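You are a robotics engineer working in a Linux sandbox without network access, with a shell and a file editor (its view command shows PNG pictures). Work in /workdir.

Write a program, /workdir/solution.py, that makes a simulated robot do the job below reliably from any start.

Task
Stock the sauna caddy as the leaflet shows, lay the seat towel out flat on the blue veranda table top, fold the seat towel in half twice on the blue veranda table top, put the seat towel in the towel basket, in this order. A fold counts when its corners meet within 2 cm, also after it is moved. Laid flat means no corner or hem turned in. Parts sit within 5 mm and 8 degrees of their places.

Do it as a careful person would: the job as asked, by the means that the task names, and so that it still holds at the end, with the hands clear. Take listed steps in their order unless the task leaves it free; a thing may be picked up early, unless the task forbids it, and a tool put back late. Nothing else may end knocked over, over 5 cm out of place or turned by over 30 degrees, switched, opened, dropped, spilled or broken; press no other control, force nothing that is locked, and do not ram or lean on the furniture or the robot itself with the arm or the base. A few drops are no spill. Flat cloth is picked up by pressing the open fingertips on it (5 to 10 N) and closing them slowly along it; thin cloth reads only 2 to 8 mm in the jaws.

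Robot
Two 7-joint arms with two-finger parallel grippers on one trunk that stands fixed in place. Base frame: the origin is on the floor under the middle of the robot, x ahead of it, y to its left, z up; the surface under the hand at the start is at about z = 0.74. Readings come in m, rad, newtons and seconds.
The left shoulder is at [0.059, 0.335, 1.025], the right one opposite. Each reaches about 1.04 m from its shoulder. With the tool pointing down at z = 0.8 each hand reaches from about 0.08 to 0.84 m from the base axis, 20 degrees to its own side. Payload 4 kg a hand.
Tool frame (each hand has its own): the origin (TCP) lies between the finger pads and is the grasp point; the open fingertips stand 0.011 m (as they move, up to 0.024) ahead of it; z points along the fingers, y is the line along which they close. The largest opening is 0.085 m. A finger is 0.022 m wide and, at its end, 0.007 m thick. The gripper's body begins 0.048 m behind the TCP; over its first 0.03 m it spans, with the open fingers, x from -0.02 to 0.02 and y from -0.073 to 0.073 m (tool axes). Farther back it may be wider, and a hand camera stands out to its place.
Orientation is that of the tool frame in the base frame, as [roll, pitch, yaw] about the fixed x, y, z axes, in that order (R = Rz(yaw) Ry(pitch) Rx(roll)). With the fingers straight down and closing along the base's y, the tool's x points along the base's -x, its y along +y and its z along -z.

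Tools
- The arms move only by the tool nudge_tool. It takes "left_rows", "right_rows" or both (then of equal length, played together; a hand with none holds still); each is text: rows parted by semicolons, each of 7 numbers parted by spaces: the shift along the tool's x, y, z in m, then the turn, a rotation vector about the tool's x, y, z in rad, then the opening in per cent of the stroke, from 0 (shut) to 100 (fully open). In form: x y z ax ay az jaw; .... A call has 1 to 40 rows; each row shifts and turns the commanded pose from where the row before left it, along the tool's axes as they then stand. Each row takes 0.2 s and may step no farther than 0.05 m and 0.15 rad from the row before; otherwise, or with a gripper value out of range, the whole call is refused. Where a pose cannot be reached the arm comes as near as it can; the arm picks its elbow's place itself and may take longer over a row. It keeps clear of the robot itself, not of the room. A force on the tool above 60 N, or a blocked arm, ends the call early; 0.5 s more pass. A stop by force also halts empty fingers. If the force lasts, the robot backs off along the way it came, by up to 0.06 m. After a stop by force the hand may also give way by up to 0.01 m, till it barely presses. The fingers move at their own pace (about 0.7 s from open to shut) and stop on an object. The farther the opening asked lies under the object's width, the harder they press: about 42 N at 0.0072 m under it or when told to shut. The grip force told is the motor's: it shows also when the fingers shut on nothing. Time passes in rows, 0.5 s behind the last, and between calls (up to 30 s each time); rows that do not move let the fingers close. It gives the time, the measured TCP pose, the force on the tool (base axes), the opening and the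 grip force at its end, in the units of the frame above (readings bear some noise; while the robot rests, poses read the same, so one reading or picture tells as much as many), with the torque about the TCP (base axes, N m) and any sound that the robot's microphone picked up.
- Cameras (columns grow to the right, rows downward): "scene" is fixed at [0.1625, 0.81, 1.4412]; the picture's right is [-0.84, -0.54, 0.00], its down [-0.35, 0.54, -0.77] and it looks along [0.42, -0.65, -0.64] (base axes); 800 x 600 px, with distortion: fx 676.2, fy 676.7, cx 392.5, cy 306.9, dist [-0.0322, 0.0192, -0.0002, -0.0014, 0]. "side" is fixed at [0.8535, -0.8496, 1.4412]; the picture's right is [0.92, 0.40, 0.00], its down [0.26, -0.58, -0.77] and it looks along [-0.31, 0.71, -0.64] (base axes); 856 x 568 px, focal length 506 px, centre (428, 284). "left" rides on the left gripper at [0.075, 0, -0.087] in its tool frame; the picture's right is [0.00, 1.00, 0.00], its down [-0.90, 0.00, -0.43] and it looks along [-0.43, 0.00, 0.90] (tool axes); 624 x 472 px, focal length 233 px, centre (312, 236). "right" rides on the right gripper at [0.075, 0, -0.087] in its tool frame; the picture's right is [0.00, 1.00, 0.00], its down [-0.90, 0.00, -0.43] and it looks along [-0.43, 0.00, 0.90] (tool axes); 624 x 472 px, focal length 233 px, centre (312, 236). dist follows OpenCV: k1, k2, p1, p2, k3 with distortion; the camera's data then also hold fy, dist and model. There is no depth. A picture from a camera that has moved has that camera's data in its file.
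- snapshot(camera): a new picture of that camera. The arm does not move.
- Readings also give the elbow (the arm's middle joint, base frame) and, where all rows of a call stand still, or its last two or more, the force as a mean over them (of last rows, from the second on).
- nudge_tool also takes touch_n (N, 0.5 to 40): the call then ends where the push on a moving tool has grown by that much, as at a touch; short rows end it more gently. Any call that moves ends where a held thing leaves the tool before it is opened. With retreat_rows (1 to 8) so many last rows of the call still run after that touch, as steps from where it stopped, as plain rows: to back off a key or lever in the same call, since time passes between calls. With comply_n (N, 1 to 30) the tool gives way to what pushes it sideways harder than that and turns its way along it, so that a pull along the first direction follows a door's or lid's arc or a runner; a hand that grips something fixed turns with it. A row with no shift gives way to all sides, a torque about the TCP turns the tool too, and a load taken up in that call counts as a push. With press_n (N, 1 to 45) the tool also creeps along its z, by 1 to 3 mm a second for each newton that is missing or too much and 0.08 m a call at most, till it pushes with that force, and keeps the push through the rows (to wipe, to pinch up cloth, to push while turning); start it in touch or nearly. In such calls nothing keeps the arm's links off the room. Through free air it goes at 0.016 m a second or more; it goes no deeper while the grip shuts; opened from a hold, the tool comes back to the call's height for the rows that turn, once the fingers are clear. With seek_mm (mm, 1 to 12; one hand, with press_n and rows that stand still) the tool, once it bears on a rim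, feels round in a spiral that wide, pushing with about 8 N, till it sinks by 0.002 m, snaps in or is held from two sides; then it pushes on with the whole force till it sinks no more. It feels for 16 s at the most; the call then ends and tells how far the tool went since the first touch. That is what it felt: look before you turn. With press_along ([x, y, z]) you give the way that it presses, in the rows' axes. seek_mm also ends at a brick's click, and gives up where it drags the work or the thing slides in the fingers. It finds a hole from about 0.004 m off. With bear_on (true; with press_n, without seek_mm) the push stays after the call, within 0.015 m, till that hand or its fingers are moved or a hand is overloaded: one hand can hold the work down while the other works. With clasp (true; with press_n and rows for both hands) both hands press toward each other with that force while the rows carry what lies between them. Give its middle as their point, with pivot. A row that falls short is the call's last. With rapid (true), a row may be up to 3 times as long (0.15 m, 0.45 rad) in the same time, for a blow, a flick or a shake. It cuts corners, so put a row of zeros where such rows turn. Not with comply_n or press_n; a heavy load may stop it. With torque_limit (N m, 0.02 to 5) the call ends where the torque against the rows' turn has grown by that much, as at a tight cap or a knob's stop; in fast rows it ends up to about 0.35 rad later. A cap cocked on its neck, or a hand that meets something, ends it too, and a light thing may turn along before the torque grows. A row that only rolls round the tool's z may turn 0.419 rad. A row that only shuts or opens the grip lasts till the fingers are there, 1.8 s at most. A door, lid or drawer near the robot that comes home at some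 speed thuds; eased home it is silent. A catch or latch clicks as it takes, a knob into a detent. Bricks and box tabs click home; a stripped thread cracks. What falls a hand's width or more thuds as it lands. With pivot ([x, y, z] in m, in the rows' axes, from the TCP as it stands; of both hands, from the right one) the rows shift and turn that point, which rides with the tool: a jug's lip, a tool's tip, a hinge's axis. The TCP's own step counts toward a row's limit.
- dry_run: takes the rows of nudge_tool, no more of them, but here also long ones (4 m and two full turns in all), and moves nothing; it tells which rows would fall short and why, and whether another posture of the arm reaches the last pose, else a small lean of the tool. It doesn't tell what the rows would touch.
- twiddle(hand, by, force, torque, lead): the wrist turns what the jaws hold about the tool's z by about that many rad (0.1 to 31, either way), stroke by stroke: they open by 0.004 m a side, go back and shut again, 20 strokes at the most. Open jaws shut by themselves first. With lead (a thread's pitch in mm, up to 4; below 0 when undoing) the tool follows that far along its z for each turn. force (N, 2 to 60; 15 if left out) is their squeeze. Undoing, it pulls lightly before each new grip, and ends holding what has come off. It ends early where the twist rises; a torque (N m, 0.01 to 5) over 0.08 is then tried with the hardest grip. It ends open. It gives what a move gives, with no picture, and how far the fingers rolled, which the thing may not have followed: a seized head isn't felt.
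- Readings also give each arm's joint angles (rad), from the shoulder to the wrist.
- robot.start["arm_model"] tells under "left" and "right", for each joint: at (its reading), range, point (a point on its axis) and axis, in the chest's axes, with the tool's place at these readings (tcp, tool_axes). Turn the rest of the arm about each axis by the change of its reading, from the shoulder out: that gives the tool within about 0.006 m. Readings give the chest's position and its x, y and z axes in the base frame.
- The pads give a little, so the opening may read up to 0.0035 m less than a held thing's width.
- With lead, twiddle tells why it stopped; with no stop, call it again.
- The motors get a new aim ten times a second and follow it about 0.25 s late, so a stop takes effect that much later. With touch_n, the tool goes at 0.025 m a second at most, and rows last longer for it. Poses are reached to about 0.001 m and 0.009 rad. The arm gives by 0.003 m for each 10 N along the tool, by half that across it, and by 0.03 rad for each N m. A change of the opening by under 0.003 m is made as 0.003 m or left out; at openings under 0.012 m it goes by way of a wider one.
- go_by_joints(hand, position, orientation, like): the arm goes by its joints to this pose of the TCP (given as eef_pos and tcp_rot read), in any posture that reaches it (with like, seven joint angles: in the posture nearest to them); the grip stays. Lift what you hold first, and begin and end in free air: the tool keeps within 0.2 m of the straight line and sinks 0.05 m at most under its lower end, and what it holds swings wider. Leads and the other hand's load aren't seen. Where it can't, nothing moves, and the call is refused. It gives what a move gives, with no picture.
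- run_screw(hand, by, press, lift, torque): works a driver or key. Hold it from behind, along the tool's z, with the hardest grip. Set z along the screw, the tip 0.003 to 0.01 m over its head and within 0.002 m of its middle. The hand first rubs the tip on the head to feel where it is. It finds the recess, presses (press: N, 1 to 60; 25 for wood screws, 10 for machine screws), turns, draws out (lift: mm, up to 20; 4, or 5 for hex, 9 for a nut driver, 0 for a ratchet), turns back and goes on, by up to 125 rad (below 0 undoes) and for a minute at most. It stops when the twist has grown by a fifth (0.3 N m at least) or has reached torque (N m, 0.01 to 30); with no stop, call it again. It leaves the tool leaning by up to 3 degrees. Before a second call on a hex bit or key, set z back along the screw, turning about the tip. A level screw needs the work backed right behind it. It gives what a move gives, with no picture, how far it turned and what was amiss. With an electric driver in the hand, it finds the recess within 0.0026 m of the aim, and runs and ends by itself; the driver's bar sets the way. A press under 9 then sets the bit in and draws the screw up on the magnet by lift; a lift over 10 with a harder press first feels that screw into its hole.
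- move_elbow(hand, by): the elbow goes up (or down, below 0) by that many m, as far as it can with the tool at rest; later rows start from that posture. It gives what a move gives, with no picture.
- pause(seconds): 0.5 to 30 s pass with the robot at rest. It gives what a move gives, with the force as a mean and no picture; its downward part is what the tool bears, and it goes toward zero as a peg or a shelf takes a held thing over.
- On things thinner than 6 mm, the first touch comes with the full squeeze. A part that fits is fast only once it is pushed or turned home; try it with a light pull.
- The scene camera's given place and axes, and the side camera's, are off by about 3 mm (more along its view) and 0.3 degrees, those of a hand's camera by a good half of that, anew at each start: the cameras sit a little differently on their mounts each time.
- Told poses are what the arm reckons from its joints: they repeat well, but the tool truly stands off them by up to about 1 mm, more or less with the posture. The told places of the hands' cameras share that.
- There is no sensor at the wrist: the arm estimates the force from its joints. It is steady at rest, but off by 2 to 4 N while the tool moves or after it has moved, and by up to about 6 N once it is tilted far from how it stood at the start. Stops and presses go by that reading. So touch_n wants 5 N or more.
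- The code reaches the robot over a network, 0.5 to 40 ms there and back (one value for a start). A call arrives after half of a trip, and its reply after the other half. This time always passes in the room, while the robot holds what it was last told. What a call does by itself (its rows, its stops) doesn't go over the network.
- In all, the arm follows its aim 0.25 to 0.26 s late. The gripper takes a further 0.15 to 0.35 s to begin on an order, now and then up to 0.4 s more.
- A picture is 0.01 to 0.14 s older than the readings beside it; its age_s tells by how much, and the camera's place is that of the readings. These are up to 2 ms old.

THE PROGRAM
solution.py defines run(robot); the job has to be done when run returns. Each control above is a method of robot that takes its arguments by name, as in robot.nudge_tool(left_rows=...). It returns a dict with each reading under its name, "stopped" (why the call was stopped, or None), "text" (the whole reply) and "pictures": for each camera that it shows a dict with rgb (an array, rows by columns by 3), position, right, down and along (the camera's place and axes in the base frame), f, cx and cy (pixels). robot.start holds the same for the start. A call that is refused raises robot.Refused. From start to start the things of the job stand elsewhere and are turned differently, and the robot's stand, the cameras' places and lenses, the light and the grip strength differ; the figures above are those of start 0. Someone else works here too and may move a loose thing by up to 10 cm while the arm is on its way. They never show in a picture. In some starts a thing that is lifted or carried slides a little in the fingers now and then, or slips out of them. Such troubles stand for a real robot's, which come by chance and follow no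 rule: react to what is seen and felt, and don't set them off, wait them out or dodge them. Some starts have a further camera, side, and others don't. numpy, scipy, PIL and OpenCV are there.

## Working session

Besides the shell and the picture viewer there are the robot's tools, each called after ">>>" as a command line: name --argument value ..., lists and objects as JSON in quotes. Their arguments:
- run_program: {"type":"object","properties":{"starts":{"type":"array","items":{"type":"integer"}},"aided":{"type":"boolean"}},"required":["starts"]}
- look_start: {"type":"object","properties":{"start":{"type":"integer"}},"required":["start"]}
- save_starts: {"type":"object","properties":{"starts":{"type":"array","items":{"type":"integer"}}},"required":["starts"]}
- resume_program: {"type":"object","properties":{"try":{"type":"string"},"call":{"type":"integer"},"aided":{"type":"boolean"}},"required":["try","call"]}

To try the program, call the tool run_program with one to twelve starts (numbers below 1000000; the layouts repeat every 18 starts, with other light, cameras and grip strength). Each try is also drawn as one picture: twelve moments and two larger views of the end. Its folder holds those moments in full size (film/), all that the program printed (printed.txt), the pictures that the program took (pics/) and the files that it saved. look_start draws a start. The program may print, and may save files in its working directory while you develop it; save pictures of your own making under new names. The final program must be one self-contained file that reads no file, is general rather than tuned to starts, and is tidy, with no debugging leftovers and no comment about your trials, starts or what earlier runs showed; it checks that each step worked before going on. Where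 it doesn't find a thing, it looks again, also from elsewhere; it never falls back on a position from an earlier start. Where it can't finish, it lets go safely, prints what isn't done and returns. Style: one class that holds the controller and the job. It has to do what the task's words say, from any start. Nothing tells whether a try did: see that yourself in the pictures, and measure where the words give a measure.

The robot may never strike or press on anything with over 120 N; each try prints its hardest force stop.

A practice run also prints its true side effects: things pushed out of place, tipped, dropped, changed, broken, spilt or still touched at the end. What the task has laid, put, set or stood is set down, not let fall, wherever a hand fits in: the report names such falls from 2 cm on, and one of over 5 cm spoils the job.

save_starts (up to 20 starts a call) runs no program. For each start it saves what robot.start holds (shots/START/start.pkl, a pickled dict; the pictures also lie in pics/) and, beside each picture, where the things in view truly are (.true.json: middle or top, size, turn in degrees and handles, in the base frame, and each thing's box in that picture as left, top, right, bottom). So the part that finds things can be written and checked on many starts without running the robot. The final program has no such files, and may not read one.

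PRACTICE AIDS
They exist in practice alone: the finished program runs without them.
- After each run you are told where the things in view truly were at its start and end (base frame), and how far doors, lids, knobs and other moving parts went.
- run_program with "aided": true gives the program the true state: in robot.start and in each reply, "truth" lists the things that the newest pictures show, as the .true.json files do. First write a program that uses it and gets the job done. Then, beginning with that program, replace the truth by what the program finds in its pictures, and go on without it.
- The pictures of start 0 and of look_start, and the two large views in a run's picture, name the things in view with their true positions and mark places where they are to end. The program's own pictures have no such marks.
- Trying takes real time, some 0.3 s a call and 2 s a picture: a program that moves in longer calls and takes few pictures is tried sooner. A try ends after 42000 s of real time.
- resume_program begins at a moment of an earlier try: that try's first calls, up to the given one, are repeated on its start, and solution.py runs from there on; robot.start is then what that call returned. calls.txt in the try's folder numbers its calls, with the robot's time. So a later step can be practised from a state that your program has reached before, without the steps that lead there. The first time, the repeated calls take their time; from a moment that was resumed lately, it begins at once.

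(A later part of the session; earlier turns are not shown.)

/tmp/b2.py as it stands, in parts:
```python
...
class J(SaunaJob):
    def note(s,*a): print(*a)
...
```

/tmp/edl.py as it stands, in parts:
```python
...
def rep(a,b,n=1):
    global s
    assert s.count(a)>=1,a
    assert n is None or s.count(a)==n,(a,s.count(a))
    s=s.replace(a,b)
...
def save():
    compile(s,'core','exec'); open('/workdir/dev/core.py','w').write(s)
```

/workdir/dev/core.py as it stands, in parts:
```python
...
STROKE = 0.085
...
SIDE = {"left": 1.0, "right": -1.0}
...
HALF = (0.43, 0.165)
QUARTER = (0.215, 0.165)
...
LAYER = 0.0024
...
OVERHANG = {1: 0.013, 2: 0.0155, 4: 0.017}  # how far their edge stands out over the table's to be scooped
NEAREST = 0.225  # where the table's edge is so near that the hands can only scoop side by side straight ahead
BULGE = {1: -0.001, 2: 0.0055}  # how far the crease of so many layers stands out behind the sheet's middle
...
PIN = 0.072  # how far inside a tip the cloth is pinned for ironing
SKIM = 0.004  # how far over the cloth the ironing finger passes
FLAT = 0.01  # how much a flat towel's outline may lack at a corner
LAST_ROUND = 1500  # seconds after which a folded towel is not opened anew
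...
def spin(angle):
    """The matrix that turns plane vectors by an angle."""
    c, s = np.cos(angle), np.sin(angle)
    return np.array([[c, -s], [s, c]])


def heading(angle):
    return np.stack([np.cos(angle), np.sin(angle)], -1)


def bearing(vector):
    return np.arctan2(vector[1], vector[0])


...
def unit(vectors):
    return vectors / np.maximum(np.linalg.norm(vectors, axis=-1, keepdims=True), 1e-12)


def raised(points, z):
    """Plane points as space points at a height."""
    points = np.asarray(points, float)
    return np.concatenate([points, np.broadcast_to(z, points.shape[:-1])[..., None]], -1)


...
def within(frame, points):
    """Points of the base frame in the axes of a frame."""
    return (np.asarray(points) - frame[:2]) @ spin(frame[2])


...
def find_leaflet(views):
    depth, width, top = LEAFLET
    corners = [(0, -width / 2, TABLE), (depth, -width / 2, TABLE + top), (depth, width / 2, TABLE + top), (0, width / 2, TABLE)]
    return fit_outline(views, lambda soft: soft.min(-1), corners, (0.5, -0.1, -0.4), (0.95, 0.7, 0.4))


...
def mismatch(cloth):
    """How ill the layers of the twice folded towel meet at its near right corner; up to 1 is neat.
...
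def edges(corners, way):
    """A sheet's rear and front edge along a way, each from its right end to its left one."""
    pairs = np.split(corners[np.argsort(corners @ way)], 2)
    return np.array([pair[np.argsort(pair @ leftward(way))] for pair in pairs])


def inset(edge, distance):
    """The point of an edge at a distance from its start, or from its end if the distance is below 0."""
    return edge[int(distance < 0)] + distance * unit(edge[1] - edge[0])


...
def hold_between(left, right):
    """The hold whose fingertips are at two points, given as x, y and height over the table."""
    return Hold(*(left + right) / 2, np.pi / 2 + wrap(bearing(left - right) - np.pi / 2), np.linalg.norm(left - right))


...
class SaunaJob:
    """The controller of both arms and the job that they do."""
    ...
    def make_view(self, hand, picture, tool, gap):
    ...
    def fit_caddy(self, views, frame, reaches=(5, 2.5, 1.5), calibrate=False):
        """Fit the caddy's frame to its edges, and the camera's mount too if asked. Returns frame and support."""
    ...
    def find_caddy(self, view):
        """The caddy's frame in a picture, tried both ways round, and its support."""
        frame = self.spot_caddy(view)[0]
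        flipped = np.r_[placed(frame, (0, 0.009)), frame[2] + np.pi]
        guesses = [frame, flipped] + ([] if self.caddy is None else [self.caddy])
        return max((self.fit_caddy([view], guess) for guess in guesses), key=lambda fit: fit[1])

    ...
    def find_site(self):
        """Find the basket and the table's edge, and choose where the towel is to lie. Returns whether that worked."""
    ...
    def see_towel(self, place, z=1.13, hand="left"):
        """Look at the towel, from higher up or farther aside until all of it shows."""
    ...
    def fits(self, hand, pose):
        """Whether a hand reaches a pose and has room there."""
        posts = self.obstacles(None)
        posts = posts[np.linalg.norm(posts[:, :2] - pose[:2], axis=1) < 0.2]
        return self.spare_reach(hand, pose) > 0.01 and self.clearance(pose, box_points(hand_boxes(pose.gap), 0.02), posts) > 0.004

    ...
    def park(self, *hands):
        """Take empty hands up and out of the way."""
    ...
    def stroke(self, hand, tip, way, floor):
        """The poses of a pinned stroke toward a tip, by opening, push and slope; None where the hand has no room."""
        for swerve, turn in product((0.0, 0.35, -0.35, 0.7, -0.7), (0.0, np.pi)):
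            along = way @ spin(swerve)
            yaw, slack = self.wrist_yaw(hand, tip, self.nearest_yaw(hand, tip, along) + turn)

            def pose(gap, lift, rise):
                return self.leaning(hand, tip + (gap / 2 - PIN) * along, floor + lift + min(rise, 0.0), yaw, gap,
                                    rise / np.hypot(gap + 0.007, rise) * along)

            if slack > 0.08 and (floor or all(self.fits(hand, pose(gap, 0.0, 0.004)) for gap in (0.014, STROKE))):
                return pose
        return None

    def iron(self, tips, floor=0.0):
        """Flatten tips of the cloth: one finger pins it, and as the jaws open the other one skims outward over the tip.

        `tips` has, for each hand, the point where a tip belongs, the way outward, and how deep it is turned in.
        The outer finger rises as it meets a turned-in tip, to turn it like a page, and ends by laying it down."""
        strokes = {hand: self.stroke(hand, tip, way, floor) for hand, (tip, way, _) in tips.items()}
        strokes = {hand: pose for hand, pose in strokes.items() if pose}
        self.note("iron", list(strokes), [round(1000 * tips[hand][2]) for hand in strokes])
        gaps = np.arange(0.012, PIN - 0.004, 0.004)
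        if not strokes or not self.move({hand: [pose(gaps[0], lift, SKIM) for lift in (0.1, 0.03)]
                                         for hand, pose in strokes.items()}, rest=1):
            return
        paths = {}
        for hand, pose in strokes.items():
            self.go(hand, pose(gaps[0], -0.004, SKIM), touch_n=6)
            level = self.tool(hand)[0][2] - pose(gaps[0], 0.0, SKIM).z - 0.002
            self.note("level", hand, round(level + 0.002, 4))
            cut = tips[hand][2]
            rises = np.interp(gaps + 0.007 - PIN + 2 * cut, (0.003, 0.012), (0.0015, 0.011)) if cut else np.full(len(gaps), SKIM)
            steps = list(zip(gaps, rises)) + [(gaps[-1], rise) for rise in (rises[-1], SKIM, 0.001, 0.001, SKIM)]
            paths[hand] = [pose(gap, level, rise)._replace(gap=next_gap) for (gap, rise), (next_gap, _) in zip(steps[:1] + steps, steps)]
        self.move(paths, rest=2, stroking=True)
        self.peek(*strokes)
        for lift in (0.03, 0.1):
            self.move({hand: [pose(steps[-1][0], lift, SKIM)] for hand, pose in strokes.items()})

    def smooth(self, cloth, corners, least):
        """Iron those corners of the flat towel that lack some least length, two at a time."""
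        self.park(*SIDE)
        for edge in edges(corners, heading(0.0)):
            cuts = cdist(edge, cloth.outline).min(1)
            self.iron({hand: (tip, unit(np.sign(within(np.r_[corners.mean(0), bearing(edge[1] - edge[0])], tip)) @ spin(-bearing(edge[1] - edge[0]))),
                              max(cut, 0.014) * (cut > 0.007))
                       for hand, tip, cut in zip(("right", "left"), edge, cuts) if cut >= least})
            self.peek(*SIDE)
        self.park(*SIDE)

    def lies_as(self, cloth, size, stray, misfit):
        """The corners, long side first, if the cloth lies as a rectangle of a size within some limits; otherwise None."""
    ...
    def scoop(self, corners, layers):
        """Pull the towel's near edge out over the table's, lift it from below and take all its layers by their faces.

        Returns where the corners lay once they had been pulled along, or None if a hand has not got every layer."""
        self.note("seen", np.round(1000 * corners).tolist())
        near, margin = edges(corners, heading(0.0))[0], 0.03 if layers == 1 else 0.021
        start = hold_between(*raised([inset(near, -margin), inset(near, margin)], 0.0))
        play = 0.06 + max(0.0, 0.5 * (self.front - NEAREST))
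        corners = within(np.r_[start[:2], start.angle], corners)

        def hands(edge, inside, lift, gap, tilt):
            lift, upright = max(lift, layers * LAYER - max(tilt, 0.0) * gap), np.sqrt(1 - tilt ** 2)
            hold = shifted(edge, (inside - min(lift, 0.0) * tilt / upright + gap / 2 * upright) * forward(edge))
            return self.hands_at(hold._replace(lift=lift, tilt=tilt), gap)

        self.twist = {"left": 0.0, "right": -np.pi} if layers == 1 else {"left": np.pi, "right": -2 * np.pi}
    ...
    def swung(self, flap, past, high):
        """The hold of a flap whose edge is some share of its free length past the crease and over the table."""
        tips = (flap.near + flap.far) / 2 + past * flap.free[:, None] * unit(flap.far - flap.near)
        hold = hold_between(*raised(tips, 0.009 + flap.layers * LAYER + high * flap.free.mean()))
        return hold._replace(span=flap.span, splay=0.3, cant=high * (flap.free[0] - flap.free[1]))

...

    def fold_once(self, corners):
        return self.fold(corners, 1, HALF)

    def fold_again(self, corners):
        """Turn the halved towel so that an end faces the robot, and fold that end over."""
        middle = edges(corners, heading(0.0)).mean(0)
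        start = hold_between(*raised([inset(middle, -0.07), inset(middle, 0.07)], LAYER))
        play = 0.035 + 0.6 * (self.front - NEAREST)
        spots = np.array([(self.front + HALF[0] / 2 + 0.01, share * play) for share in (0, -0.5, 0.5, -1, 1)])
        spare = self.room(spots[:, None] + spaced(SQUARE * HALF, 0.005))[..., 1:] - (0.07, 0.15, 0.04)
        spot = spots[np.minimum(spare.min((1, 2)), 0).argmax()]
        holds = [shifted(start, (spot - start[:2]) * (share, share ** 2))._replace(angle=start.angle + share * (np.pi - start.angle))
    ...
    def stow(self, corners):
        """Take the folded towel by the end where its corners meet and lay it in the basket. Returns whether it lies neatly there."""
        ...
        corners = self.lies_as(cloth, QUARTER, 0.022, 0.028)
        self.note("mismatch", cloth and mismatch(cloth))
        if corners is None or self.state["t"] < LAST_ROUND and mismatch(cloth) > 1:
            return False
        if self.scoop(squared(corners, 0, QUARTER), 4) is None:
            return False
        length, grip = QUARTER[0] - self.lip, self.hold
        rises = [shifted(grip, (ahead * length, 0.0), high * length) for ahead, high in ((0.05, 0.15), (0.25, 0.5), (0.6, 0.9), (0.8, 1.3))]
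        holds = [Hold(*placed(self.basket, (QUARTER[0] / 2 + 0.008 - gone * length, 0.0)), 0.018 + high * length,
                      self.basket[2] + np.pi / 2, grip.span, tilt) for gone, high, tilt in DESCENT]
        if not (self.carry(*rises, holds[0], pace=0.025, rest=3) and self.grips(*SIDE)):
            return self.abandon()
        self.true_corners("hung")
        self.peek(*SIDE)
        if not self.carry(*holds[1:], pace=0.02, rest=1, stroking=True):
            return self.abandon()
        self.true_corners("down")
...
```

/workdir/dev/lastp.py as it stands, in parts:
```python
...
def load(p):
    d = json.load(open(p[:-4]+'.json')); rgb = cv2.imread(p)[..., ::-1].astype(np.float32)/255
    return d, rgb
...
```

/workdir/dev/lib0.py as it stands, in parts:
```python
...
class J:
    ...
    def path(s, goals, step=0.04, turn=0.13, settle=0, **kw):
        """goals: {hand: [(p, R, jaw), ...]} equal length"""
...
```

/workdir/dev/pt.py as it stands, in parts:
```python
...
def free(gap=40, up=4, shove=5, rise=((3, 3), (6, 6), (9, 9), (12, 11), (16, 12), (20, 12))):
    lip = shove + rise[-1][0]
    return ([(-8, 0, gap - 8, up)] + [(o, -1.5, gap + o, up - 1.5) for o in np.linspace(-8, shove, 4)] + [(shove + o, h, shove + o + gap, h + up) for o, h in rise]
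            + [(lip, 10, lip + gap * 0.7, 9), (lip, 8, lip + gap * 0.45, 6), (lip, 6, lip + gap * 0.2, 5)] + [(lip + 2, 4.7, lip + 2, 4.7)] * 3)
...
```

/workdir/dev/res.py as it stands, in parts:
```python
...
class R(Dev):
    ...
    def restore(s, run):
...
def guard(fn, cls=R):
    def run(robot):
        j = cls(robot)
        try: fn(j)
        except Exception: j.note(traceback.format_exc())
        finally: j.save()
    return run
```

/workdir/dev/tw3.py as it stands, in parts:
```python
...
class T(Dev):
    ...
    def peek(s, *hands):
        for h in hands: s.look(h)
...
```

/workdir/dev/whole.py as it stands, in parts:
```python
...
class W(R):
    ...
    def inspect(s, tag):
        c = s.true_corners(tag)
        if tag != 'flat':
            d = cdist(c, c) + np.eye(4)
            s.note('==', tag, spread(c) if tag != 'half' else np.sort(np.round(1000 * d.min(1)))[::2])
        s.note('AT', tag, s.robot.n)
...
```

```bash
cd /workdir/dev; cat edl.py; cat whole.py; cat > mklog.py <<'EOF'
"""rebuild the set-up of an unaided run from its pictures"""
import sys, glob, os, json, numpy as np, cv2
from lastp import S, load
np.set_printoptions(suppress=True, linewidth=200, precision=4)
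def views_of(run):
    ps = sorted(glob.glob(f'/workdir/runs/{run}/pics/*.png'), key=lambda p:int(os.path.basename(p).split('_')[0]))
    return [p for p in ps if not os.path.basename(p).startswith('000')]
def view(j, p):
    d, rgb = load(p); d['rgb'] = rgb*255; hand = 'left' if 'left' in os.path.basename(p) else 'right'
    R = np.array([d[k] for k in ('right','down','along')]); C = np.array([[0,1,0],[-.9029,0,-.43],[-.43,0,.9029]])
    axes = R.T @ C; pos = np.array(d['position']) - axes @ (0.075,0,-0.087)
    return j.make_view(hand, d, (pos, axes), 0.085)
def setup(run):
    j = S.SaunaJob.__new__(S.SaunaJob); j.mount = {h: np.zeros(6) for h in S.SIDE}; j.caddy = None
    ps = views_of(run); vs = [view(j,p) for p in ps[:8]]
    j.leaflet, c = S.find_leaflet(vs[:5])
    j.caddy, sup = max((j.find_caddy(v) for v in (vs[0], vs[4])), key=lambda f: f[1])
    j.caddy = j.fit_caddy([vs[0]]+vs[4:8], j.caddy, (8,4,2,1.5), calibrate=True)[0]
    first = [i for i,p in enumerate(ps) if 'right' in os.path.basename(p) and i>8][0]
    it = iter(ps[first:]); j.look_down = lambda *a: view(j, next(it)); j.park = lambda *a: None
    j.find_site()
    return j, ps
if __name__ == '__main__':
    for s in sys.argv[2:]:
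        j, ps = setup(f'{sys.argv[1]}_start{s}'); os.makedirs(f'x{s}', exist_ok=True)
        t = f"calibrated {j.caddy} 1 {j.mount['left']*1000}\nleaflet {j.leaflet}\nfront {j.front} basket {j.basket}\nsite {j.site}\n"
        open(f'x{s}/log.txt','w').write(t); print([os.path.basename(p) for p in ps[:9]], t)
EOF
python3 mklog.py 162 154 144; grep -m2 "front\|site" ../runs/152_start136/log.txt; sed -n 900,920p core.py
```

```text
s=open('/workdir/dev/core.py').read()
def rep(a,b,n=1):
    global s
    assert s.count(a)>=1,a
    assert n is None or s.count(a)==n,(a,s.count(a))
    s=s.replace(a,b)
def cut(a,b,new):
    global s
    i=s.index(a); j=s.index(b,i); s=s[:i]+new+s[j:]
def save():
    compile(s,'core','exec'); open('/workdir/dev/core.py','w').write(s)
"""whole job with logs"""
from ex import *
import os
class W(R):
    LIMIT = 4200; INS = 0.03; PIN0 = 0.05; SPLAY = 0.3; LOW = 0.009
    STOPS = ()
    def stepwise(s, paths, **k):
        cuts = [0, *s.STOPS, 99]
        for a, b in zip(cuts, cuts[1:]):
            s.move({h: p[a:b] for h, p in paths.items()}, **k)
            if b < 99: s.true_corners('step %d' % b); s.note([(s.width(h), s.state[h + '_ft_force']) for h in paths]); s.peek(*paths)
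    def inspect(s, tag):
        c = s.true_corners(tag)
        if tag != 'flat':
            d = cdist(c, c) + np.eye(4)
            s.note('==', tag, spread(c) if tag != 'half' else np.sort(np.round(1000 * d.min(1)))[::2])
        s.note('AT', tag, s.robot.n)
def main(j):
    j.work(); j.note('DONE', j.done)
run = guard(main, W)
['006_left.png', '008_left.png', '011_left.png', '013_left.png', '016_left.png', '019_left.png', '021_left.png', '024_left.png', '027_left.png'] calibrated [0.4972 0.5588 4.5108] 1 [ 1.17   -0.589   1.8376  1.2708  3.1509 -2.585 ]
leaflet [ 0.7258  0.3883 -0.031 ]
front 0.27400000000000013 basket [ 0.5548 -0.2902 -0.0085]
site [0.495 0.115]

['007_left.png', '009_left.png', '012_left.png', '014_left.png', '016_left.png', '019_left.png', '021_left.png', '024_left.png', '027_left.png'] calibrated [0.6247 0.3976 4.5902] 1 [-0.046   1.3711  2.1305 -2.0665 -0.5483  1.9737]
leaflet [ 0.8173  0.3128 -0.051 ]
front 0.3760000000000002 basket [ 0.5948 -0.4207 -0.001 ]
site [0.59 0.  ]

[145 v41 t222 r315] front 0.27100000000000013 basket [ 0.5523 -0.2902 -0.001 ] 0.78
[145 v41 t222 r315] site [0.49  0.115] [-0.001  -0.0024  0.0384  0.0031]
    def obstacles(self, spared):
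        """All but one part, as upright posts: rows of x, y, radius, top."""
        posts = [(*place, radius(part), TABLE + height(part)) for part, place in self.loose.items() if part != spared]
        posts += [(*placed(self.caddy, part.hole), radius(part), CADDY_FLOOR + height(part))
                  for part in self.stocked if part != spared]
        posts += [(*place, 0.003, CADDY_TOP) for place in spaced(placed(self.caddy, SQUARE * CADDY_SIZE), 0.01)]
        if self.leaflet is not None:
            face = plane_grid((0.0, -0.21), (0.181, 0.211), 0.015).reshape(-1, 2)
            posts += list(np.c_[placed(self.leaflet, face), np.full(len(face), 0.01), TABLE + 0.015 + 1.45 * face[:, 0]])
        if self.basket is not None:
            posts += [(*place, 0.005, TABLE + BASKET[2]) for place in spaced(placed(self.basket, SQUARE * BASKET[:2]), 0.01)]
        return np.array(posts).reshape(-1, 4)

    def clearance(self, pose, cloud, posts):
        """The least distance between a hand's points at a pose and the posts."""
        points = pose[:3] + cloud @ tool_axes(pose).T
        beside = np.linalg.norm(points[:, None, :2] - posts[:, :2], axis=-1) - posts[:, 2]
        return np.maximum(beside, points[:, None, 2] - posts[:, 3]).min(initial=1.0)

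    def roomiest(self, part, poses):
        """Of some poses of the left hand on a part, the one with the most room and the least lean; None if none is in reach."""
```

```bash
cd /workdir/dev; cat > e_.py <<'EOF'
from edl import *
rep('''def inset(edge, distance):''', '''def diagonal(corners, tip):
    """The way out of a sheet that halves its corner at a tip."""
    angle = bearing(corners[1] - corners[0])
    return unit(np.sign(within(np.r_[corners.mean(0), angle], tip)) @ spin(-angle))


def inset(edge, distance):''')
rep('''            self.iron({hand: (tip, unit(np.sign(within(np.r_[corners.mean(0), bearing(edge[1] - edge[0])], tip)) @ spin(-bearing(edge[1] - edge[0]))),
                              max(cut, 0.014) * (cut > 0.007))
''', '''            self.iron({hand: (tip, diagonal(corners, tip), max(cut, DOG_EAR) * (cut > 0.007))
''')
rep('''FLAT = 0.01 ''', '''DOG_EAR = 0.014  # how deep a curled corner is turned in at the least
FLAT = 0.01 ''')
rep('''(floor or all(self.fits(hand, pose(gap, 0.0, 0.004)) for gap in (0.014, STROKE)))''', '''all(self.fits(hand, pose(gap, 0.0, SKIM)) for gap in (0.014, PIN))''')
rep('''(0.003, 0.012), (0.0015, 0.011)) if cut''', '''(0.003, 0.012), (low, 0.011)) if cut''')
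rep('''            cut = tips[hand][2]
''', '''            cut, low = tips[hand][2], 0.0025 if floor else 0.0015
''')
rep('''    def fold_once(self, corners):
        return self.fold(corners, 1, HALF)
''', '''    def fold_once(self, corners):
        """Fold a long hem over and iron its corners, for the next fold would tuck in one that stands up."""
        corners = self.fold(corners, 1, HALF)
        if corners is not None:
            self.park(*SIDE)
            tips = zip(("right", "left"), edges(corners, heading(0.0))[1])
            self.iron({hand: (tip, diagonal(corners, tip), DOG_EAR) for hand, tip in tips}, LAYER)
            self.peek(*SIDE)
            self.inspect("half")
        return corners
''')
save()
EOF
python3 e_.py; cat > j3.py <<'EOF'
"""iron the half, fold again, stow, iron in the basket"""
from whole import *
V = eval(open('/workdir/dev/variants.txt').read())[0]
core.LAST_ROUND = 0
def main(j):
    j.restore(V['FROM'])
    corners = j.lies_as(j.see_towel(np.array([j.front + 0.235, j.site[1]]), 1.05), HALF, 0.06, 0.06); j.inspect('half')
    fold = j.fold; j.fold = lambda *a: corners
    j.fold_once(corners); j.fold = fold
    corners = j.fold_again(corners)
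    if corners is None: return
    j.note('STOWED', j.stow(corners))
    cloth = j.see_towel(j.basket[:2], 1.0, 'right'); corners = j.lies_as(cloth, QUARTER, 0.03, 0.04)
    tip = corners[np.argmin(corners.sum(1))]
    j.iron({'right': (tip, diagonal(corners, tip), DOG_EAR)}, 0.012); j.peek('right'); j.inspect('ironed')
    j.note('mismatch', mismatch(j.see_towel(j.basket[:2], 1.0, 'right')))
run = guard(main, W)
EOF
echo "[dict(FROM='../dev/x154')]" > variants.txt; cat ft.py; timeout 500 python3 ft.py 113_start58 ../dev/x154 | tail -30; python3 -c "import j3"
```

```text
"""fake run of the folds"""
from fake import *
import core; core.mismatch = lambda *a: 0.5
from whole import W
import core
os.chdir('/tmp')
for run in sys.argv[1:]:
    j=W(Fake()); j.restore(run); seen=[]
    j.true_corners=lambda *a:0; j.peek=lambda *a:0; j.see_towel=lambda p,*a:seen.append(p); j.inspect=lambda t:0; j.follow_basket=lambda:0; j.look=lambda h:None; core.sight_corner=lambda v,c,*a:c
    core.sight_edge=lambda v,c,*a:c
    f=round(j.front,3)
    shapes=iter([lambda y:np.array([f+.2325,y])+SQUARE*(.165,.43), lambda y:np.array([f+.227,y])+SQUARE*HALF, lambda y:np.array([f+.3075,y])+SQUARE*QUARTER, lambda y:np.array([f+.16,0])+SQUARE*QUARTER, lambda y:None])
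    j.lies_as=lambda *a:next(shapes)(seen[-1][1])
    mv=j.move; L=[]
    def move(paths,**k):
        g=dict(j.goal); r=mv(paths,**k)
        for leg in zip(*paths.values()):
            n=dict(g,**dict(zip(paths,leg)))
            for t in (.5,1):
                P=[Pose(*(np.array(g[h])*(1-t)+t*np.array(n[h]))) for h in SIDE]
                L.append((j.apart(*P),min(cdist([wrist(P[0])],forearm('right',P[1])).min(),cdist([wrist(P[1])],forearm('left',P[0])).min()),min(j.spare_reach(h,p) for h,p in zip(SIDE,P)),-max(np.linalg.norm(tool_axes(p)[:2,2]) for p in P),min(j.clearance(p,box_points(hand_boxes(p.gap),.015),j.obstacles(None)) if p.z<.85 and p.x>f+.07 else 1 for p in P)))
            g=n
        return r
    j.move=move; c=j.site+SQUARE*(0.33,0.43); out=[]; leans=[]; j.note=lambda *a: a[0]=='lean' and leans.append(a[1])
    for step in (j.fold_once,j.fold_again,j.stow):
        L.clear(); c=step(c); out+=[np.round(1000*np.min(L,0)).astype(int)]
    print(run,'L%d'%(int(run[-2:])%18),f,'y',round(seen[1][1],3),leans,*out)
113_start58 L4 0.274 y 0.0 [1.0, 1.0] [  98  217    1 -626   42] [  26  155   12 -514   33] [  26  173   12 -638    5]
../dev/x154 L0 0.274 y 0.0 [1.0, 1.0] [  95  203   -7 -626   10] [  26  155   12 -514   12] [  26  173   12 -512    5]
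```

```bash
cd /workdir/dev; sed -i "s/j.note=lambda \*a: a\[0\]=='lean' and leans.append(a\[1\])/j.note=lambda *a: a[0] in ('lean','iron') and leans.append(a[1])/" ft.py; (for r in ../dev/x144 152_start141 152_start142 152_start132 150_start109 141_start95 152_start128 152_start143; do timeout 300 python3 ft.py $r & done; wait) 2>&1 | tail -20; cd ..; printf "import sys; sys.path.insert(0,'/workdir/dev')\nfrom j3 import run\n" > solution.py
```

```text
152_start143 L7 0.274 y 0.032 [0.0, ['left'], 1.0] [  95  203   -7 -591   -1] [  28  159   12 -519   29] [  26  173   12 -407    5]
152_start141 L5 0.376 y -0.126 [1.0, ['right', 'left'], 0.5] [  98  239   12 -460   26] [  17  116    6 -503    7] [  26  170   12 -770    5]
152_start142 L6 0.229 y -0.037 [1.0, ['right', 'left'], 0.0] [  91  179    5 -626   20] [  18  154   12 -341    3] [  20  173   12 -530    5]
141_start95 L5 0.325 y -0.095 [1.0, ['right', 'left'], 1.0] [  98  239    6 -550   12] [  12  116   13 -578   14] [  26  170   12 -470    5]
../dev/x144 L8 0.376 y -0.063 [1.0, ['right', 'left'], 1.0] [  98  239   12 -458   24] [  26  117   13 -600   19] [  26  170   12 -793    2]
152_start132 L14 0.223 y 0.0 [1.0, ['right', 'left'], 0.75] [  94  172   -3 -626   25] [  20  173   12 -489    8] [  20  173   12 -599    5]
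152_start128 L10 0.226 y -0.036 [1.0, ['right', 'left'], 0.5] [  91  174    3 -626   30] [  18  154   13 -355    7] [  20  173   12 -686    5]
150_start109 L9 0.325 y -0.048 [1.0, ['right', 'left'], 1.0] [  98  239    4 -544   15] [  22  123   12 -537   25] [  26  170   12 -841    0]
```

>>> resume_program --try "162_start154" --call 298 --aided true

```text
start 154: the program ran to its end; ended at 623 s after 16 calls; force stops 0; side effects: none; picture: runs/163_start154/film.png
truly, at the start (base frame, m): sauna caddy middle [0.498, 0.561, 0.751], turned -101.0 degrees; brown scent bottle middle [0.639, 0.393, 0.785], turned -139.0 degrees; green scent bottle middle [0.591, 0.295, 0.785], turned -108.0 degrees; grey scent bottle middle [0.402, 0.164, 0.785], turned -139.0 degrees; foot balm pot middle [0.525, 0.304, 0.766], turned 79.0 degrees; round yellow soap middle [0.324, 0.155, 0.758], turned 179.0 degrees; round bath brush middle [0.399, 0.316, 0.773], turned -123.0 degrees; berry cordial can middle [0.546, 0.378, 0.786], turned -71.0 degrees; berry cordial can middle [0.608, 0.161, 0.786], turned -18.0 degrees; seat towel middle [0.465, 0.053, 0.761], its own corners [[0.469, 0.169, 0.741], [0.53, 0.02, 0.741], [0.432, -0.065, 0.741], [0.41, 0.116, 0.743]], 24% lying open; blue veranda table top top [0.62, 0.1, 0.74], turned -90.0 degrees; towel basket top [0.557, -0.292, 0.745], turned -90.0 degrees; towel basket middle [0.557, -0.292, 0.76], turned -90.0 degrees; sauna caddy leaflet middle [0.821, 0.381, 0.873], turned -93.0 degrees
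truly, at the end (base frame, m): sauna caddy middle [0.498, 0.561, 0.751], turned -101.0 degrees; brown scent bottle middle [0.547, 0.586, 0.793], turned -124.0 degrees; green scent bottle middle [0.534, 0.517, 0.793], turned -122.0 degrees; grey scent bottle middle [0.473, 0.602, 0.793], turned -139.0 degrees; foot balm pot middle [0.458, 0.533, 0.774], turned 78.0 degrees; round yellow soap middle [0.396, 0.617, 0.766], turned 180.0 degrees; round bath brush middle [0.383, 0.548, 0.781], turned -105.0 degrees; berry cordial can middle [0.61, 0.502, 0.794], turned -71.0 degrees; berry cordial can middle [0.624, 0.571, 0.794], turned -17.0 degrees; seat towel middle [0.517, 0.091, 0.742], its own corners [[0.596, 0.308, 0.741], [0.599, -0.124, 0.741], [0.601, -0.122, 0.747], [0.588, 0.304, 0.757]], 52% lying open; blue veranda table top top [0.62, 0.1, 0.74], turned -90.0 degrees; towel basket top [0.557, -0.292, 0.745], turned -90.0 degrees; towel basket middle [0.557, -0.292, 0.76], turned -90.0 degrees
```

```bash
cd /workdir; cat runs/163_start154/log.txt | cut -c1-250; ls runs/163_start154/pics
```

```text
[0 v-1 t598 r0] calibrated [0.4972 0.5588 4.5108] 1 [ 1.17   -0.589   1.8376  1.2708  3.1509 -2.585 ]
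[0 v-1 t598 r0] leaflet [ 0.7258  0.3883 -0.031 ]
[0 v-1 t598 r0] front 0.27400000000000013 basket [ 0.5548 -0.2902 -0.0085]
[0 v-1 t598 r0] site [0.495 0.115]
[0 v-1 t598 r0] STOCKED
[2 v0 t600 r2] T round open 0.51 top 0.756 [[0.595, 0.308, 0.741], [0.6, -0.125, 0.741], [0.601, -0.122, 0.749], [0.588, 0.303, 0.756]]
[2 v0 t600 r2] sheet [8. 2. 5. 2.] stray 3.0 area 1.039
[3 v0 t600 r3] C half [[595, 308, 0], [600, -125, 0], [601, -122, 8], [588, 303, 15]] 0.756
[3 v0 t600 r3] == half [ 9. 17.]
[3 v0 t600 r3] AT half 3
[4 v0 t602 r4] iron ['right', 'left'] [14, 14]
[6 v0 t609 r12] level right -0.0007
[7 v0 t611 r20] level left -0.001
[15 v4 t618 r49] C half [[596, 308, 0], [599, -124, 0], [601, -122, 6], [588, 304, 16]] 0.757
[15 v4 t618 r49] == half [ 7. 18.]
[15 v4 t618 r49] AT half 15
[15 v4 t618 r49] STEP turn 0.0
[16 v4 t623 r52] Traceback (most recent call last):
  File "/workdir/dev/res.py", line 38, in run
    try: fn(j)
         ~~^^^
  File "/workdir/dev/j3.py", line 10, in main
    corners = j.fold_again(corners)
  File "/workdir/dev/core.py", line 1804, in fold_again
    if self.approach(start, STROKE) and self.slide([self.hands_at(hold, STROKE) for hold in holds]):
       ~~~~~~~~~~~~~^^^^^^^^^^^^^^^
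  File "/workdir/dev/core.py", line 1387, in approach
    ready = self.move({hand: [pose] for hand, pose in self.hands_at(self.hold, gap).items()})
                                                      ~~~~~~~~~~~~~^^^^^^^^^^^^^^^^
  File "/workdir/dev/core.py", line 1273, in hands_at
    spots = {hand: (places[hand], hold.lift + SIDE[hand] * hold.cant / 2, hold.angle + self.twist[hand], gap) for hand in SIDE}
                                                                                       ~~~~~~~~~~^^^^^^
KeyError: 'left'

344_left.json
344_left.png
345_scene.json
345_scene.png
351_right.json
351_right.png
352_left.json
352_left.png
355_left.json
355_left.png
356_right.json
356_right.png
357_scene.json
357_scene.png
```

```bash
cd /workdir; cp dev/solution_162.py solution.py; cat runs/163_start154/calls.txt | tail -17 | tr '\n' ';'; python3 -c "
import cv2,numpy as np
d='runs/163_start154/pics/'
a=[cv2.resize(cv2.imread(d+n+'.png')[130:380,160:460],None,fx=2.8,fy=2.8,interpolation=cv2.INTER_CUBIC) for n in ('352_left','355_left','351_right','356_right')]
cv2.imwrite('v/a.png',np.vstack([np.hstack(a[:2]),np.hstack(a[2:])]))"
```

```text
298 598.5 s nudge_tool;299 599.6 s nudge_tool;300 599.7 s snapshot;301 599.9 s snapshot;302 601.9 s nudge_tool;303 606.8 s nudge_tool;304 609.0 s nudge_tool;305 611.1 s nudge_tool;306 616.2 s nudge_tool;307 616.2 s snapshot;308 616.3 s snapshot;309 617.2 s nudge_tool;310 618.3 s nudge_tool;311 618.3 s snapshot;312 618.4 s snapshot;313 618.4 s snapshot;314 623.0 s nudge_tool;
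```

View /workdir/v/a.png

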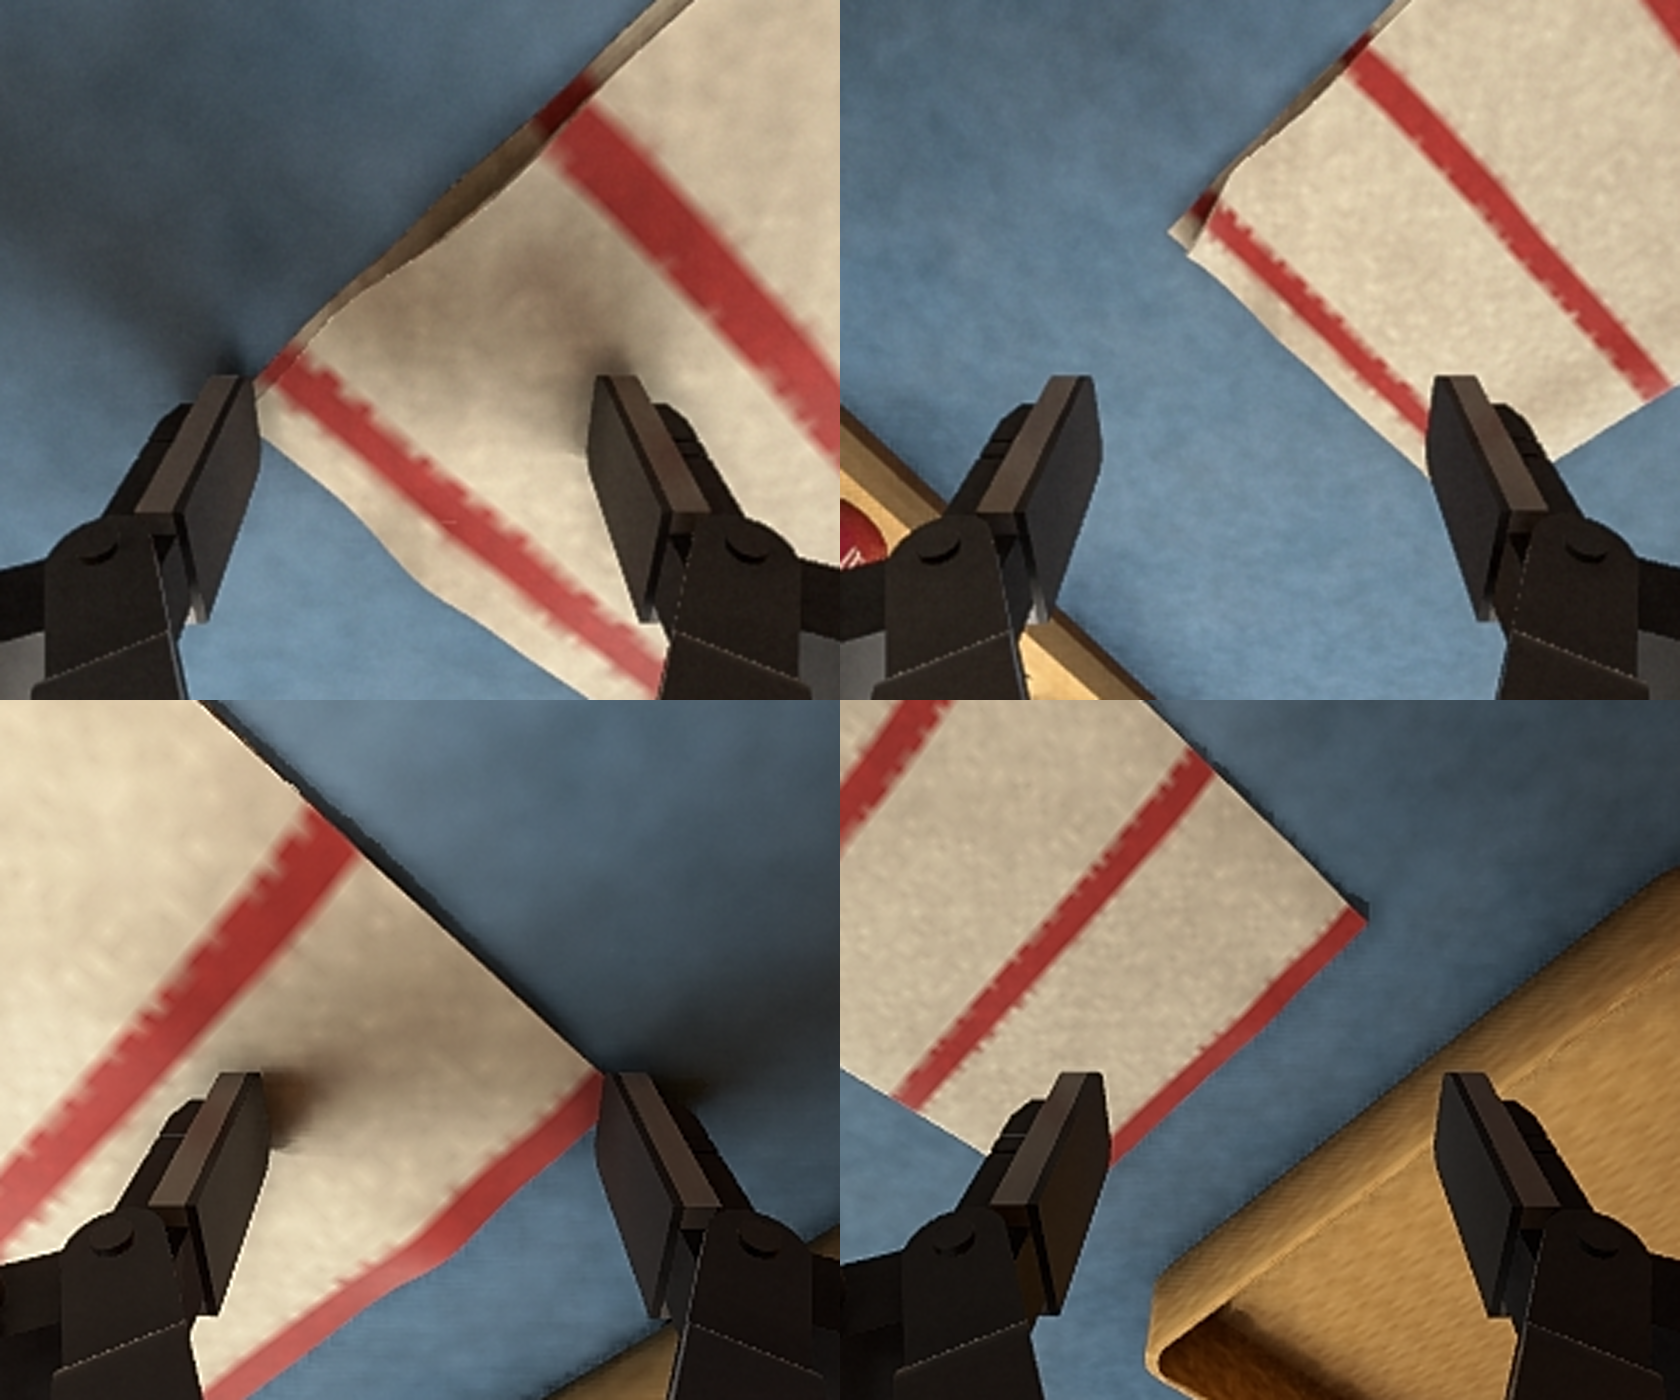

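```bash
cd /workdir/dev; cp core.py core_163.py; cp core_162.py core.py; echo "[dict(FROM='../dev/x154', DO='again', twist={'left':0.0,'right':-3.14159})]" > variants.txt; echo 0 > count.txt; python3 -c "import j2" && cd .. && printf "import sys; sys.path.insert(0,'/workdir/dev')\nfrom j2 import run\n" > solution.py; cat /workdir/dev/mv.py; nproc
```

```text
"""crops of views of several runs: mv.py cols width run:view[:x0,y0,x1,y1] ..."""
from rd import *
ims = []; runs = {}
for a in sys.argv[3:]:
    p = a.split(':'); r = runs.setdefault(p[0], None) or Run(p[0].replace('s', '_start')); runs[p[0]] = r
    for i in map(int, p[1].split(',')):
        im = cv2.imread(r.files[i])
        if len(p) > 2:
            x0, y0, w = map(int, p[2].split(',')); im = im[y0:y0 + w * 3 // 4, x0:x0 + w]
        im = cv2.resize(im, (624, 468), interpolation=cv2.INTER_CUBIC); cv2.putText(im, f'{p[0]} v{i}', (4, 460), 0, 0.8, (0, 255, 255), 2); ims.append(im)
w = int(sys.argv[2]); mont(ims, '/workdir/v/a.png', int(sys.argv[1]), w, w * 3 // 4)
2
```

>>> resume_program --try "162_start154" --call 298 --aided true

```text
start 154: the program ran to its end; ended at 683 s after 50 calls; force stops 0; side effects: none; picture: runs/164_start154/film.png
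truly, at the start (base frame, m): sauna caddy middle [0.498, 0.561, 0.751], turned -101.0 degrees; brown scent bottle middle [0.639, 0.393, 0.785], turned -139.0 degrees; green scent bottle middle [0.591, 0.295, 0.785], turned -108.0 degrees; grey scent bottle middle [0.402, 0.164, 0.785], turned -139.0 degrees; foot balm pot middle [0.525, 0.304, 0.766], turned 79.0 degrees; round yellow soap middle [0.324, 0.155, 0.758], turned 179.0 degrees; round bath brush middle [0.399, 0.316, 0.773], turned -123.0 degrees; berry cordial can middle [0.546, 0.378, 0.786], turned -71.0 degrees; berry cordial can middle [0.608, 0.161, 0.786], turned -18.0 degrees; seat towel middle [0.465, 0.053, 0.761], its own corners [[0.469, 0.169, 0.741], [0.53, 0.02, 0.741], [0.432, -0.065, 0.741], [0.41, 0.116, 0.743]], 24% lying open; blue veranda table top top [0.62, 0.1, 0.74], turned -90.0 degrees; towel basket top [0.557, -0.292, 0.745], turned -90.0 degrees; towel basket middle [0.557, -0.292, 0.76], turned -90.0 degrees; sauna caddy leaflet middle [0.821, 0.381, 0.873], turned -93.0 degrees
truly, at the end (base frame, m): sauna caddy middle [0.498, 0.561, 0.751], turned -101.0 degrees; brown scent bottle middle [0.547, 0.586, 0.793], turned -124.0 degrees; green scent bottle middle [0.534, 0.517, 0.793], turned -122.0 degrees; grey scent bottle middle [0.473, 0.602, 0.793], turned -139.0 degrees; foot balm pot middle [0.458, 0.533, 0.774], turned 78.0 degrees; round yellow soap middle [0.396, 0.617, 0.766], turned 180.0 degrees; round bath brush middle [0.383, 0.548, 0.781], turned -105.0 degrees; berry cordial can middle [0.61, 0.502, 0.794], turned -71.0 degrees; berry cordial can middle [0.624, 0.571, 0.794], turned -17.0 degrees; seat towel middle [0.586, 0.006, 0.744], its own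 corners [[0.684, 0.089, 0.755], [0.69, 0.085, 0.741], [0.688, 0.087, 0.744], [0.681, 0.075, 0.746]], 26% lying open; blue veranda table top top [0.62, 0.1, 0.74], turned -90.0 degrees; towel basket top [0.557, -0.292, 0.745], turned -90.0 degrees; towel basket middle [0.557, -0.292, 0.76], turned -90.0 degrees
```

```bash
cd /workdir; tail -n +7 runs/164_start154/log.txt | cut -c1-200
```

```text
[3 v0 t602 r3] T round open 0.51 top 0.756 [[0.595, 0.308, 0.741], [0.6, -0.125, 0.741], [0.601, -0.122, 0.749], [0.588, 0.303, 0.756]]
[3 v0 t602 r3] sheet [8. 3. 6. 2.] stray 3.5 area 1.041
[3 v0 t602 r3] STEP turn 0.0
[8 v0 t613 r14] level left -0.0
[9 v0 t615 r20] level right 0.0004
[14 v1 t631 r59] T round open 0.52 top 0.756 [[0.283, 0.085, 0.741], [0.715, 0.083, 0.741], [0.712, 0.084, 0.749], [0.288, 0.077, 0.756]]
[14 v1 t631 r59] sheet [7. 2. 3. 2.] stray 3.3 area 1.038
[15 v1 t631 r60] C half [[283, 85, 0], [715, 83, 0], [712, 84, 8], [288, 77, 15]] 0.756
[15 v1 t631 r60] == half [ 9. 18.]
[15 v1 t631 r60] AT half 15
[15 v1 t631 r60] STEP fold 2
[15 v1 t631 r60] seen [[286.0, -80.0], [716.0, -82.0], [716.0, 83.0], [286.0, 85.0]]
[20 v1 t647 r74] level left -0.0035
[21 v1 t649 r79] level right -0.0032
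[23 v1 t651 r87] C pulled [[257, 84, -1], [693, 84, 0], [690, 86, 8], [262, 72, 19]] 0.76
[26 v3 t657 r120] scooped [0.0024, 0.0024] None
[27 v3 t657 r121] C scooped [[282, 83, 36], [690, 84, 0], [687, 86, 8], [290, 72, 22]] 0.781
[29 v5 t657 r122] aim [[259.0, -80.0], [689.0, -80.0], [689.0, 85.0], [259.0, 85.0]] [0.292  0.0024 0.02   1.5708 0.123  0.39   0.     0.    ]
[32 v7 t662 r160] raw [-1.5 -4. ]
[33 v7 t662 r161] C over [[608, 88, 112], [690, 84, 0], [687, 86, 8], [609, 73, 99]] 0.861
[33 v7 t662 r161] slip [[2.0, -1.0], [1.0, -1.0]] spare [-1.1 -1.1] free [185. 185.]
[34 v7 t664 r175] lean 1.0 [0.0024, 0.0024] [ 0.6626  0.0015  0.0138  1.5647  0.1291 -0.55    0.3    -0.    ]
[35 v7 t664 r176] C down [[668, 88, 28], [691, 84, 0], [688, 86, 8], [664, 72, 18]] 0.781
[40 v9 t667 r199] C let right [[669, 92, 26], [690, 83, 0], [687, 85, 8], [665, 76, 16]] 0.777
[43 v9 t670 r211] C let left [[684, 89, 14], [690, 85, 0], [688, 87, 3], [681, 75, 5]] 0.762
[49 v12 t683 r221] T round open 0.26 top 0.762 [[0.684, 0.089, 0.755], [0.69, 0.085, 0.741], [0.688, 0.087, 0.744], [0.681, 0.075, 0.746]]
[50 v12 t683 r222] C quarter [[684, 89, 14], [690, 85, 0], [688, 87, 3], [681, 75, 5]] 0.762
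[50 v12 t683 r222] == quarter 16
[50 v12 t683 r222] AT quarter 50
[50 v12 t683 r222] sheet [3. 7. 2. 4.] stray 3.8 area 1.06
```

```bash
cd /workdir/dev; cat > e_.py <<'EOF'
from edl import *
rep('''        near, margin = edges(corners, heading(0.0))[0], 0.03 if layers == 1 else 0.021
        start = hold_between(*raised([inset(near, -margin), inset(near, margin)], 0.0))
''', '''        near = edges(corners, heading(0.0))[0]
        start = hold_between(*raised([inset(near, -MARGIN), inset(near, MARGIN)], 0.0))
''')
rep('''NEAREST = 0.225 ''', '''MARGIN = 0.03  # how far from its ends an edge is scooped, so that the pads do not turn a curled corner in
NEAREST = 0.225 ''')
save()
EOF
python3 e_.py; for r in ../dev/x154 ../dev/x144 152_start141 152_start142 152_start132 150_start109 141_start95 152_start128 152_start143; do timeout 300 python3 ft.py $r & done; wait; echo "[dict(FROM='../dev/x154', DO='again stow', twist={'left':0.0,'right':-3.14159})]" > variants.txt; echo 0 > count.txt
```

```text
152_start141 L5 0.376 y -0.126 [1.0, 0.75] [ 166  370   12 -460   26] [  10  116   -1 -596    3] [  16  180   12 -790    4]
141_start95 L5 0.325 y -0.095 [1.0, 1.0] [ 140  300    6 -550   12] [   9  116   11 -585   14] [  16  180   12 -492    4]
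152_start142 L6 0.229 y -0.037 [1.0, 0.0] [  91  179    5 -626   20] [  10  158   12 -359   10] [   9  174   12 -554    4]
../dev/x144 L8 0.376 y -0.063 [1.0, 1.0] [ 166  370   12 -458   24] [  16  117   13 -607   20] [  16  180   12 -801    2]
152_start143 L7 0.274 y 0.032 [0.0, 1.0] [  95  203   -7 -591   -1] [  18  159   12 -523   29] [  13  184   12 -423    4]
../dev/x154 L0 0.274 y 0.0 [1.0, 1.0] [  95  203   -7 -626   23] [  13  155   12 -514   12] [  13  184   12 -532    4]
152_start132 L14 0.223 y 0.0 [1.0, 0.75] [  94  172   -3 -626   25] [   6  171   12 -489   13] [   6  171   12 -622    4]
152_start128 L10 0.226 y -0.036 [1.0, 0.75] [  91  174    3 -626   30] [  10  158   12 -489    7] [   6  171   12 -690    4]
150_start109 L9 0.325 y -0.048 [1.0, 1.0] [ 131  270    4 -544   26] [  11  123   12 -543   25] [  16  180   12 -864    0]
```

```bash
cd /workdir/dev; cp core_162.py core.py; cat > e_.py <<'EOF'
from edl import *
rep('''        near, margin = edges(corners, heading(0.0))[0], 0.03 if layers == 1 else 0.021
        start = hold_between(*raised([inset(near, -margin), inset(near, margin)], 0.0))
''', '''        near = edges(corners, heading(0.0))[0]
        start = hold_between(*raised([inset(near, ASIDE[layers] - SIDE[hand] * MARGIN[layers]) for hand in SIDE], 0.0))
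''')
rep('''NEAREST = 0.225 ''', '''MARGIN = {1: 0.03, 2: 0.022, 4: 0.022}  # how far from that edge's ends the hands take it
ASIDE = {1: 0.0, 2: -0.008, 4: 0.008}  # how far both keep to the left of that, so that no pad turns a curled corner in
NEAREST = 0.225 ''')
rep('''        hold = hold_between(*raised(tips, 0.009 + flap.layers * LAYER + high * flap.free.mean()))
''', '''        tips += ASIDE[flap.layers] * unit(tips[0] - tips[1])
        hold = hold_between(*raised(tips, 0.009 + flap.layers * LAYER + high * flap.free.mean()))
''')
rep('''(QUARTER[0] / 2 + 0.008 - gone * length, 0.0))''', '''(QUARTER[0] / 2 + 0.008 - gone * length, ASIDE[4]))''')
save()
EOF
python3 e_.py; for r in ../dev/x154 ../dev/x144 152_start141 152_start142 152_start132 150_start109 141_start95 152_start128 152_start143; do timeout 300 python3 ft.py $r & done; wait
```

```text
141_start95 L5 0.325 y -0.095 [1.0, 1.0] [ 140  300    6 -550   12] [  10  116   12 -585   14] [  25  171   12 -456    5]
152_start141 L5 0.376 y -0.126 [1.0, 0.5] [ 166  370   12 -460   26] [  15  116    5 -507   11] [  25  171   12 -759    5]
152_start143 L7 0.274 y 0.032 [0.0, 1.0] [  95  203   -7 -591   -1] [  26  159   12 -519   29] [  24  174   12 -415    5]
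152_start132 L14 0.223 y 0.0 [1.0, 0.75] [  94  172   -3 -626   25] [  19  174   12 -489   13] [  19  174   12 -586    5]
152_start142 L6 0.229 y -0.037 [1.0, 0.0] [  91  179    5 -626   20] [  14  142   12 -343    9] [  21  176   12 -517    5]
../dev/x144 L8 0.376 y -0.063 [1.0, 1.0] [ 166  370   12 -458   24] [  25  117   12 -606   20] [  25  171   12 -782    3]
../dev/x154 L0 0.274 y 0.0 [1.0, 1.0] [  95  203   -7 -626   23] [  22  155   12 -514   12] [  24  174   12 -498    5]
150_start109 L9 0.325 y -0.048 [1.0, 1.0] [ 131  270    4 -544   26] [  18  123   12 -542   25] [  25  171   12 -829    1]
152_start128 L10 0.226 y -0.036 [1.0, 0.75] [  91  174    3 -626   30] [  14  142   12 -489    6] [  19  174   12 -673    5]
```

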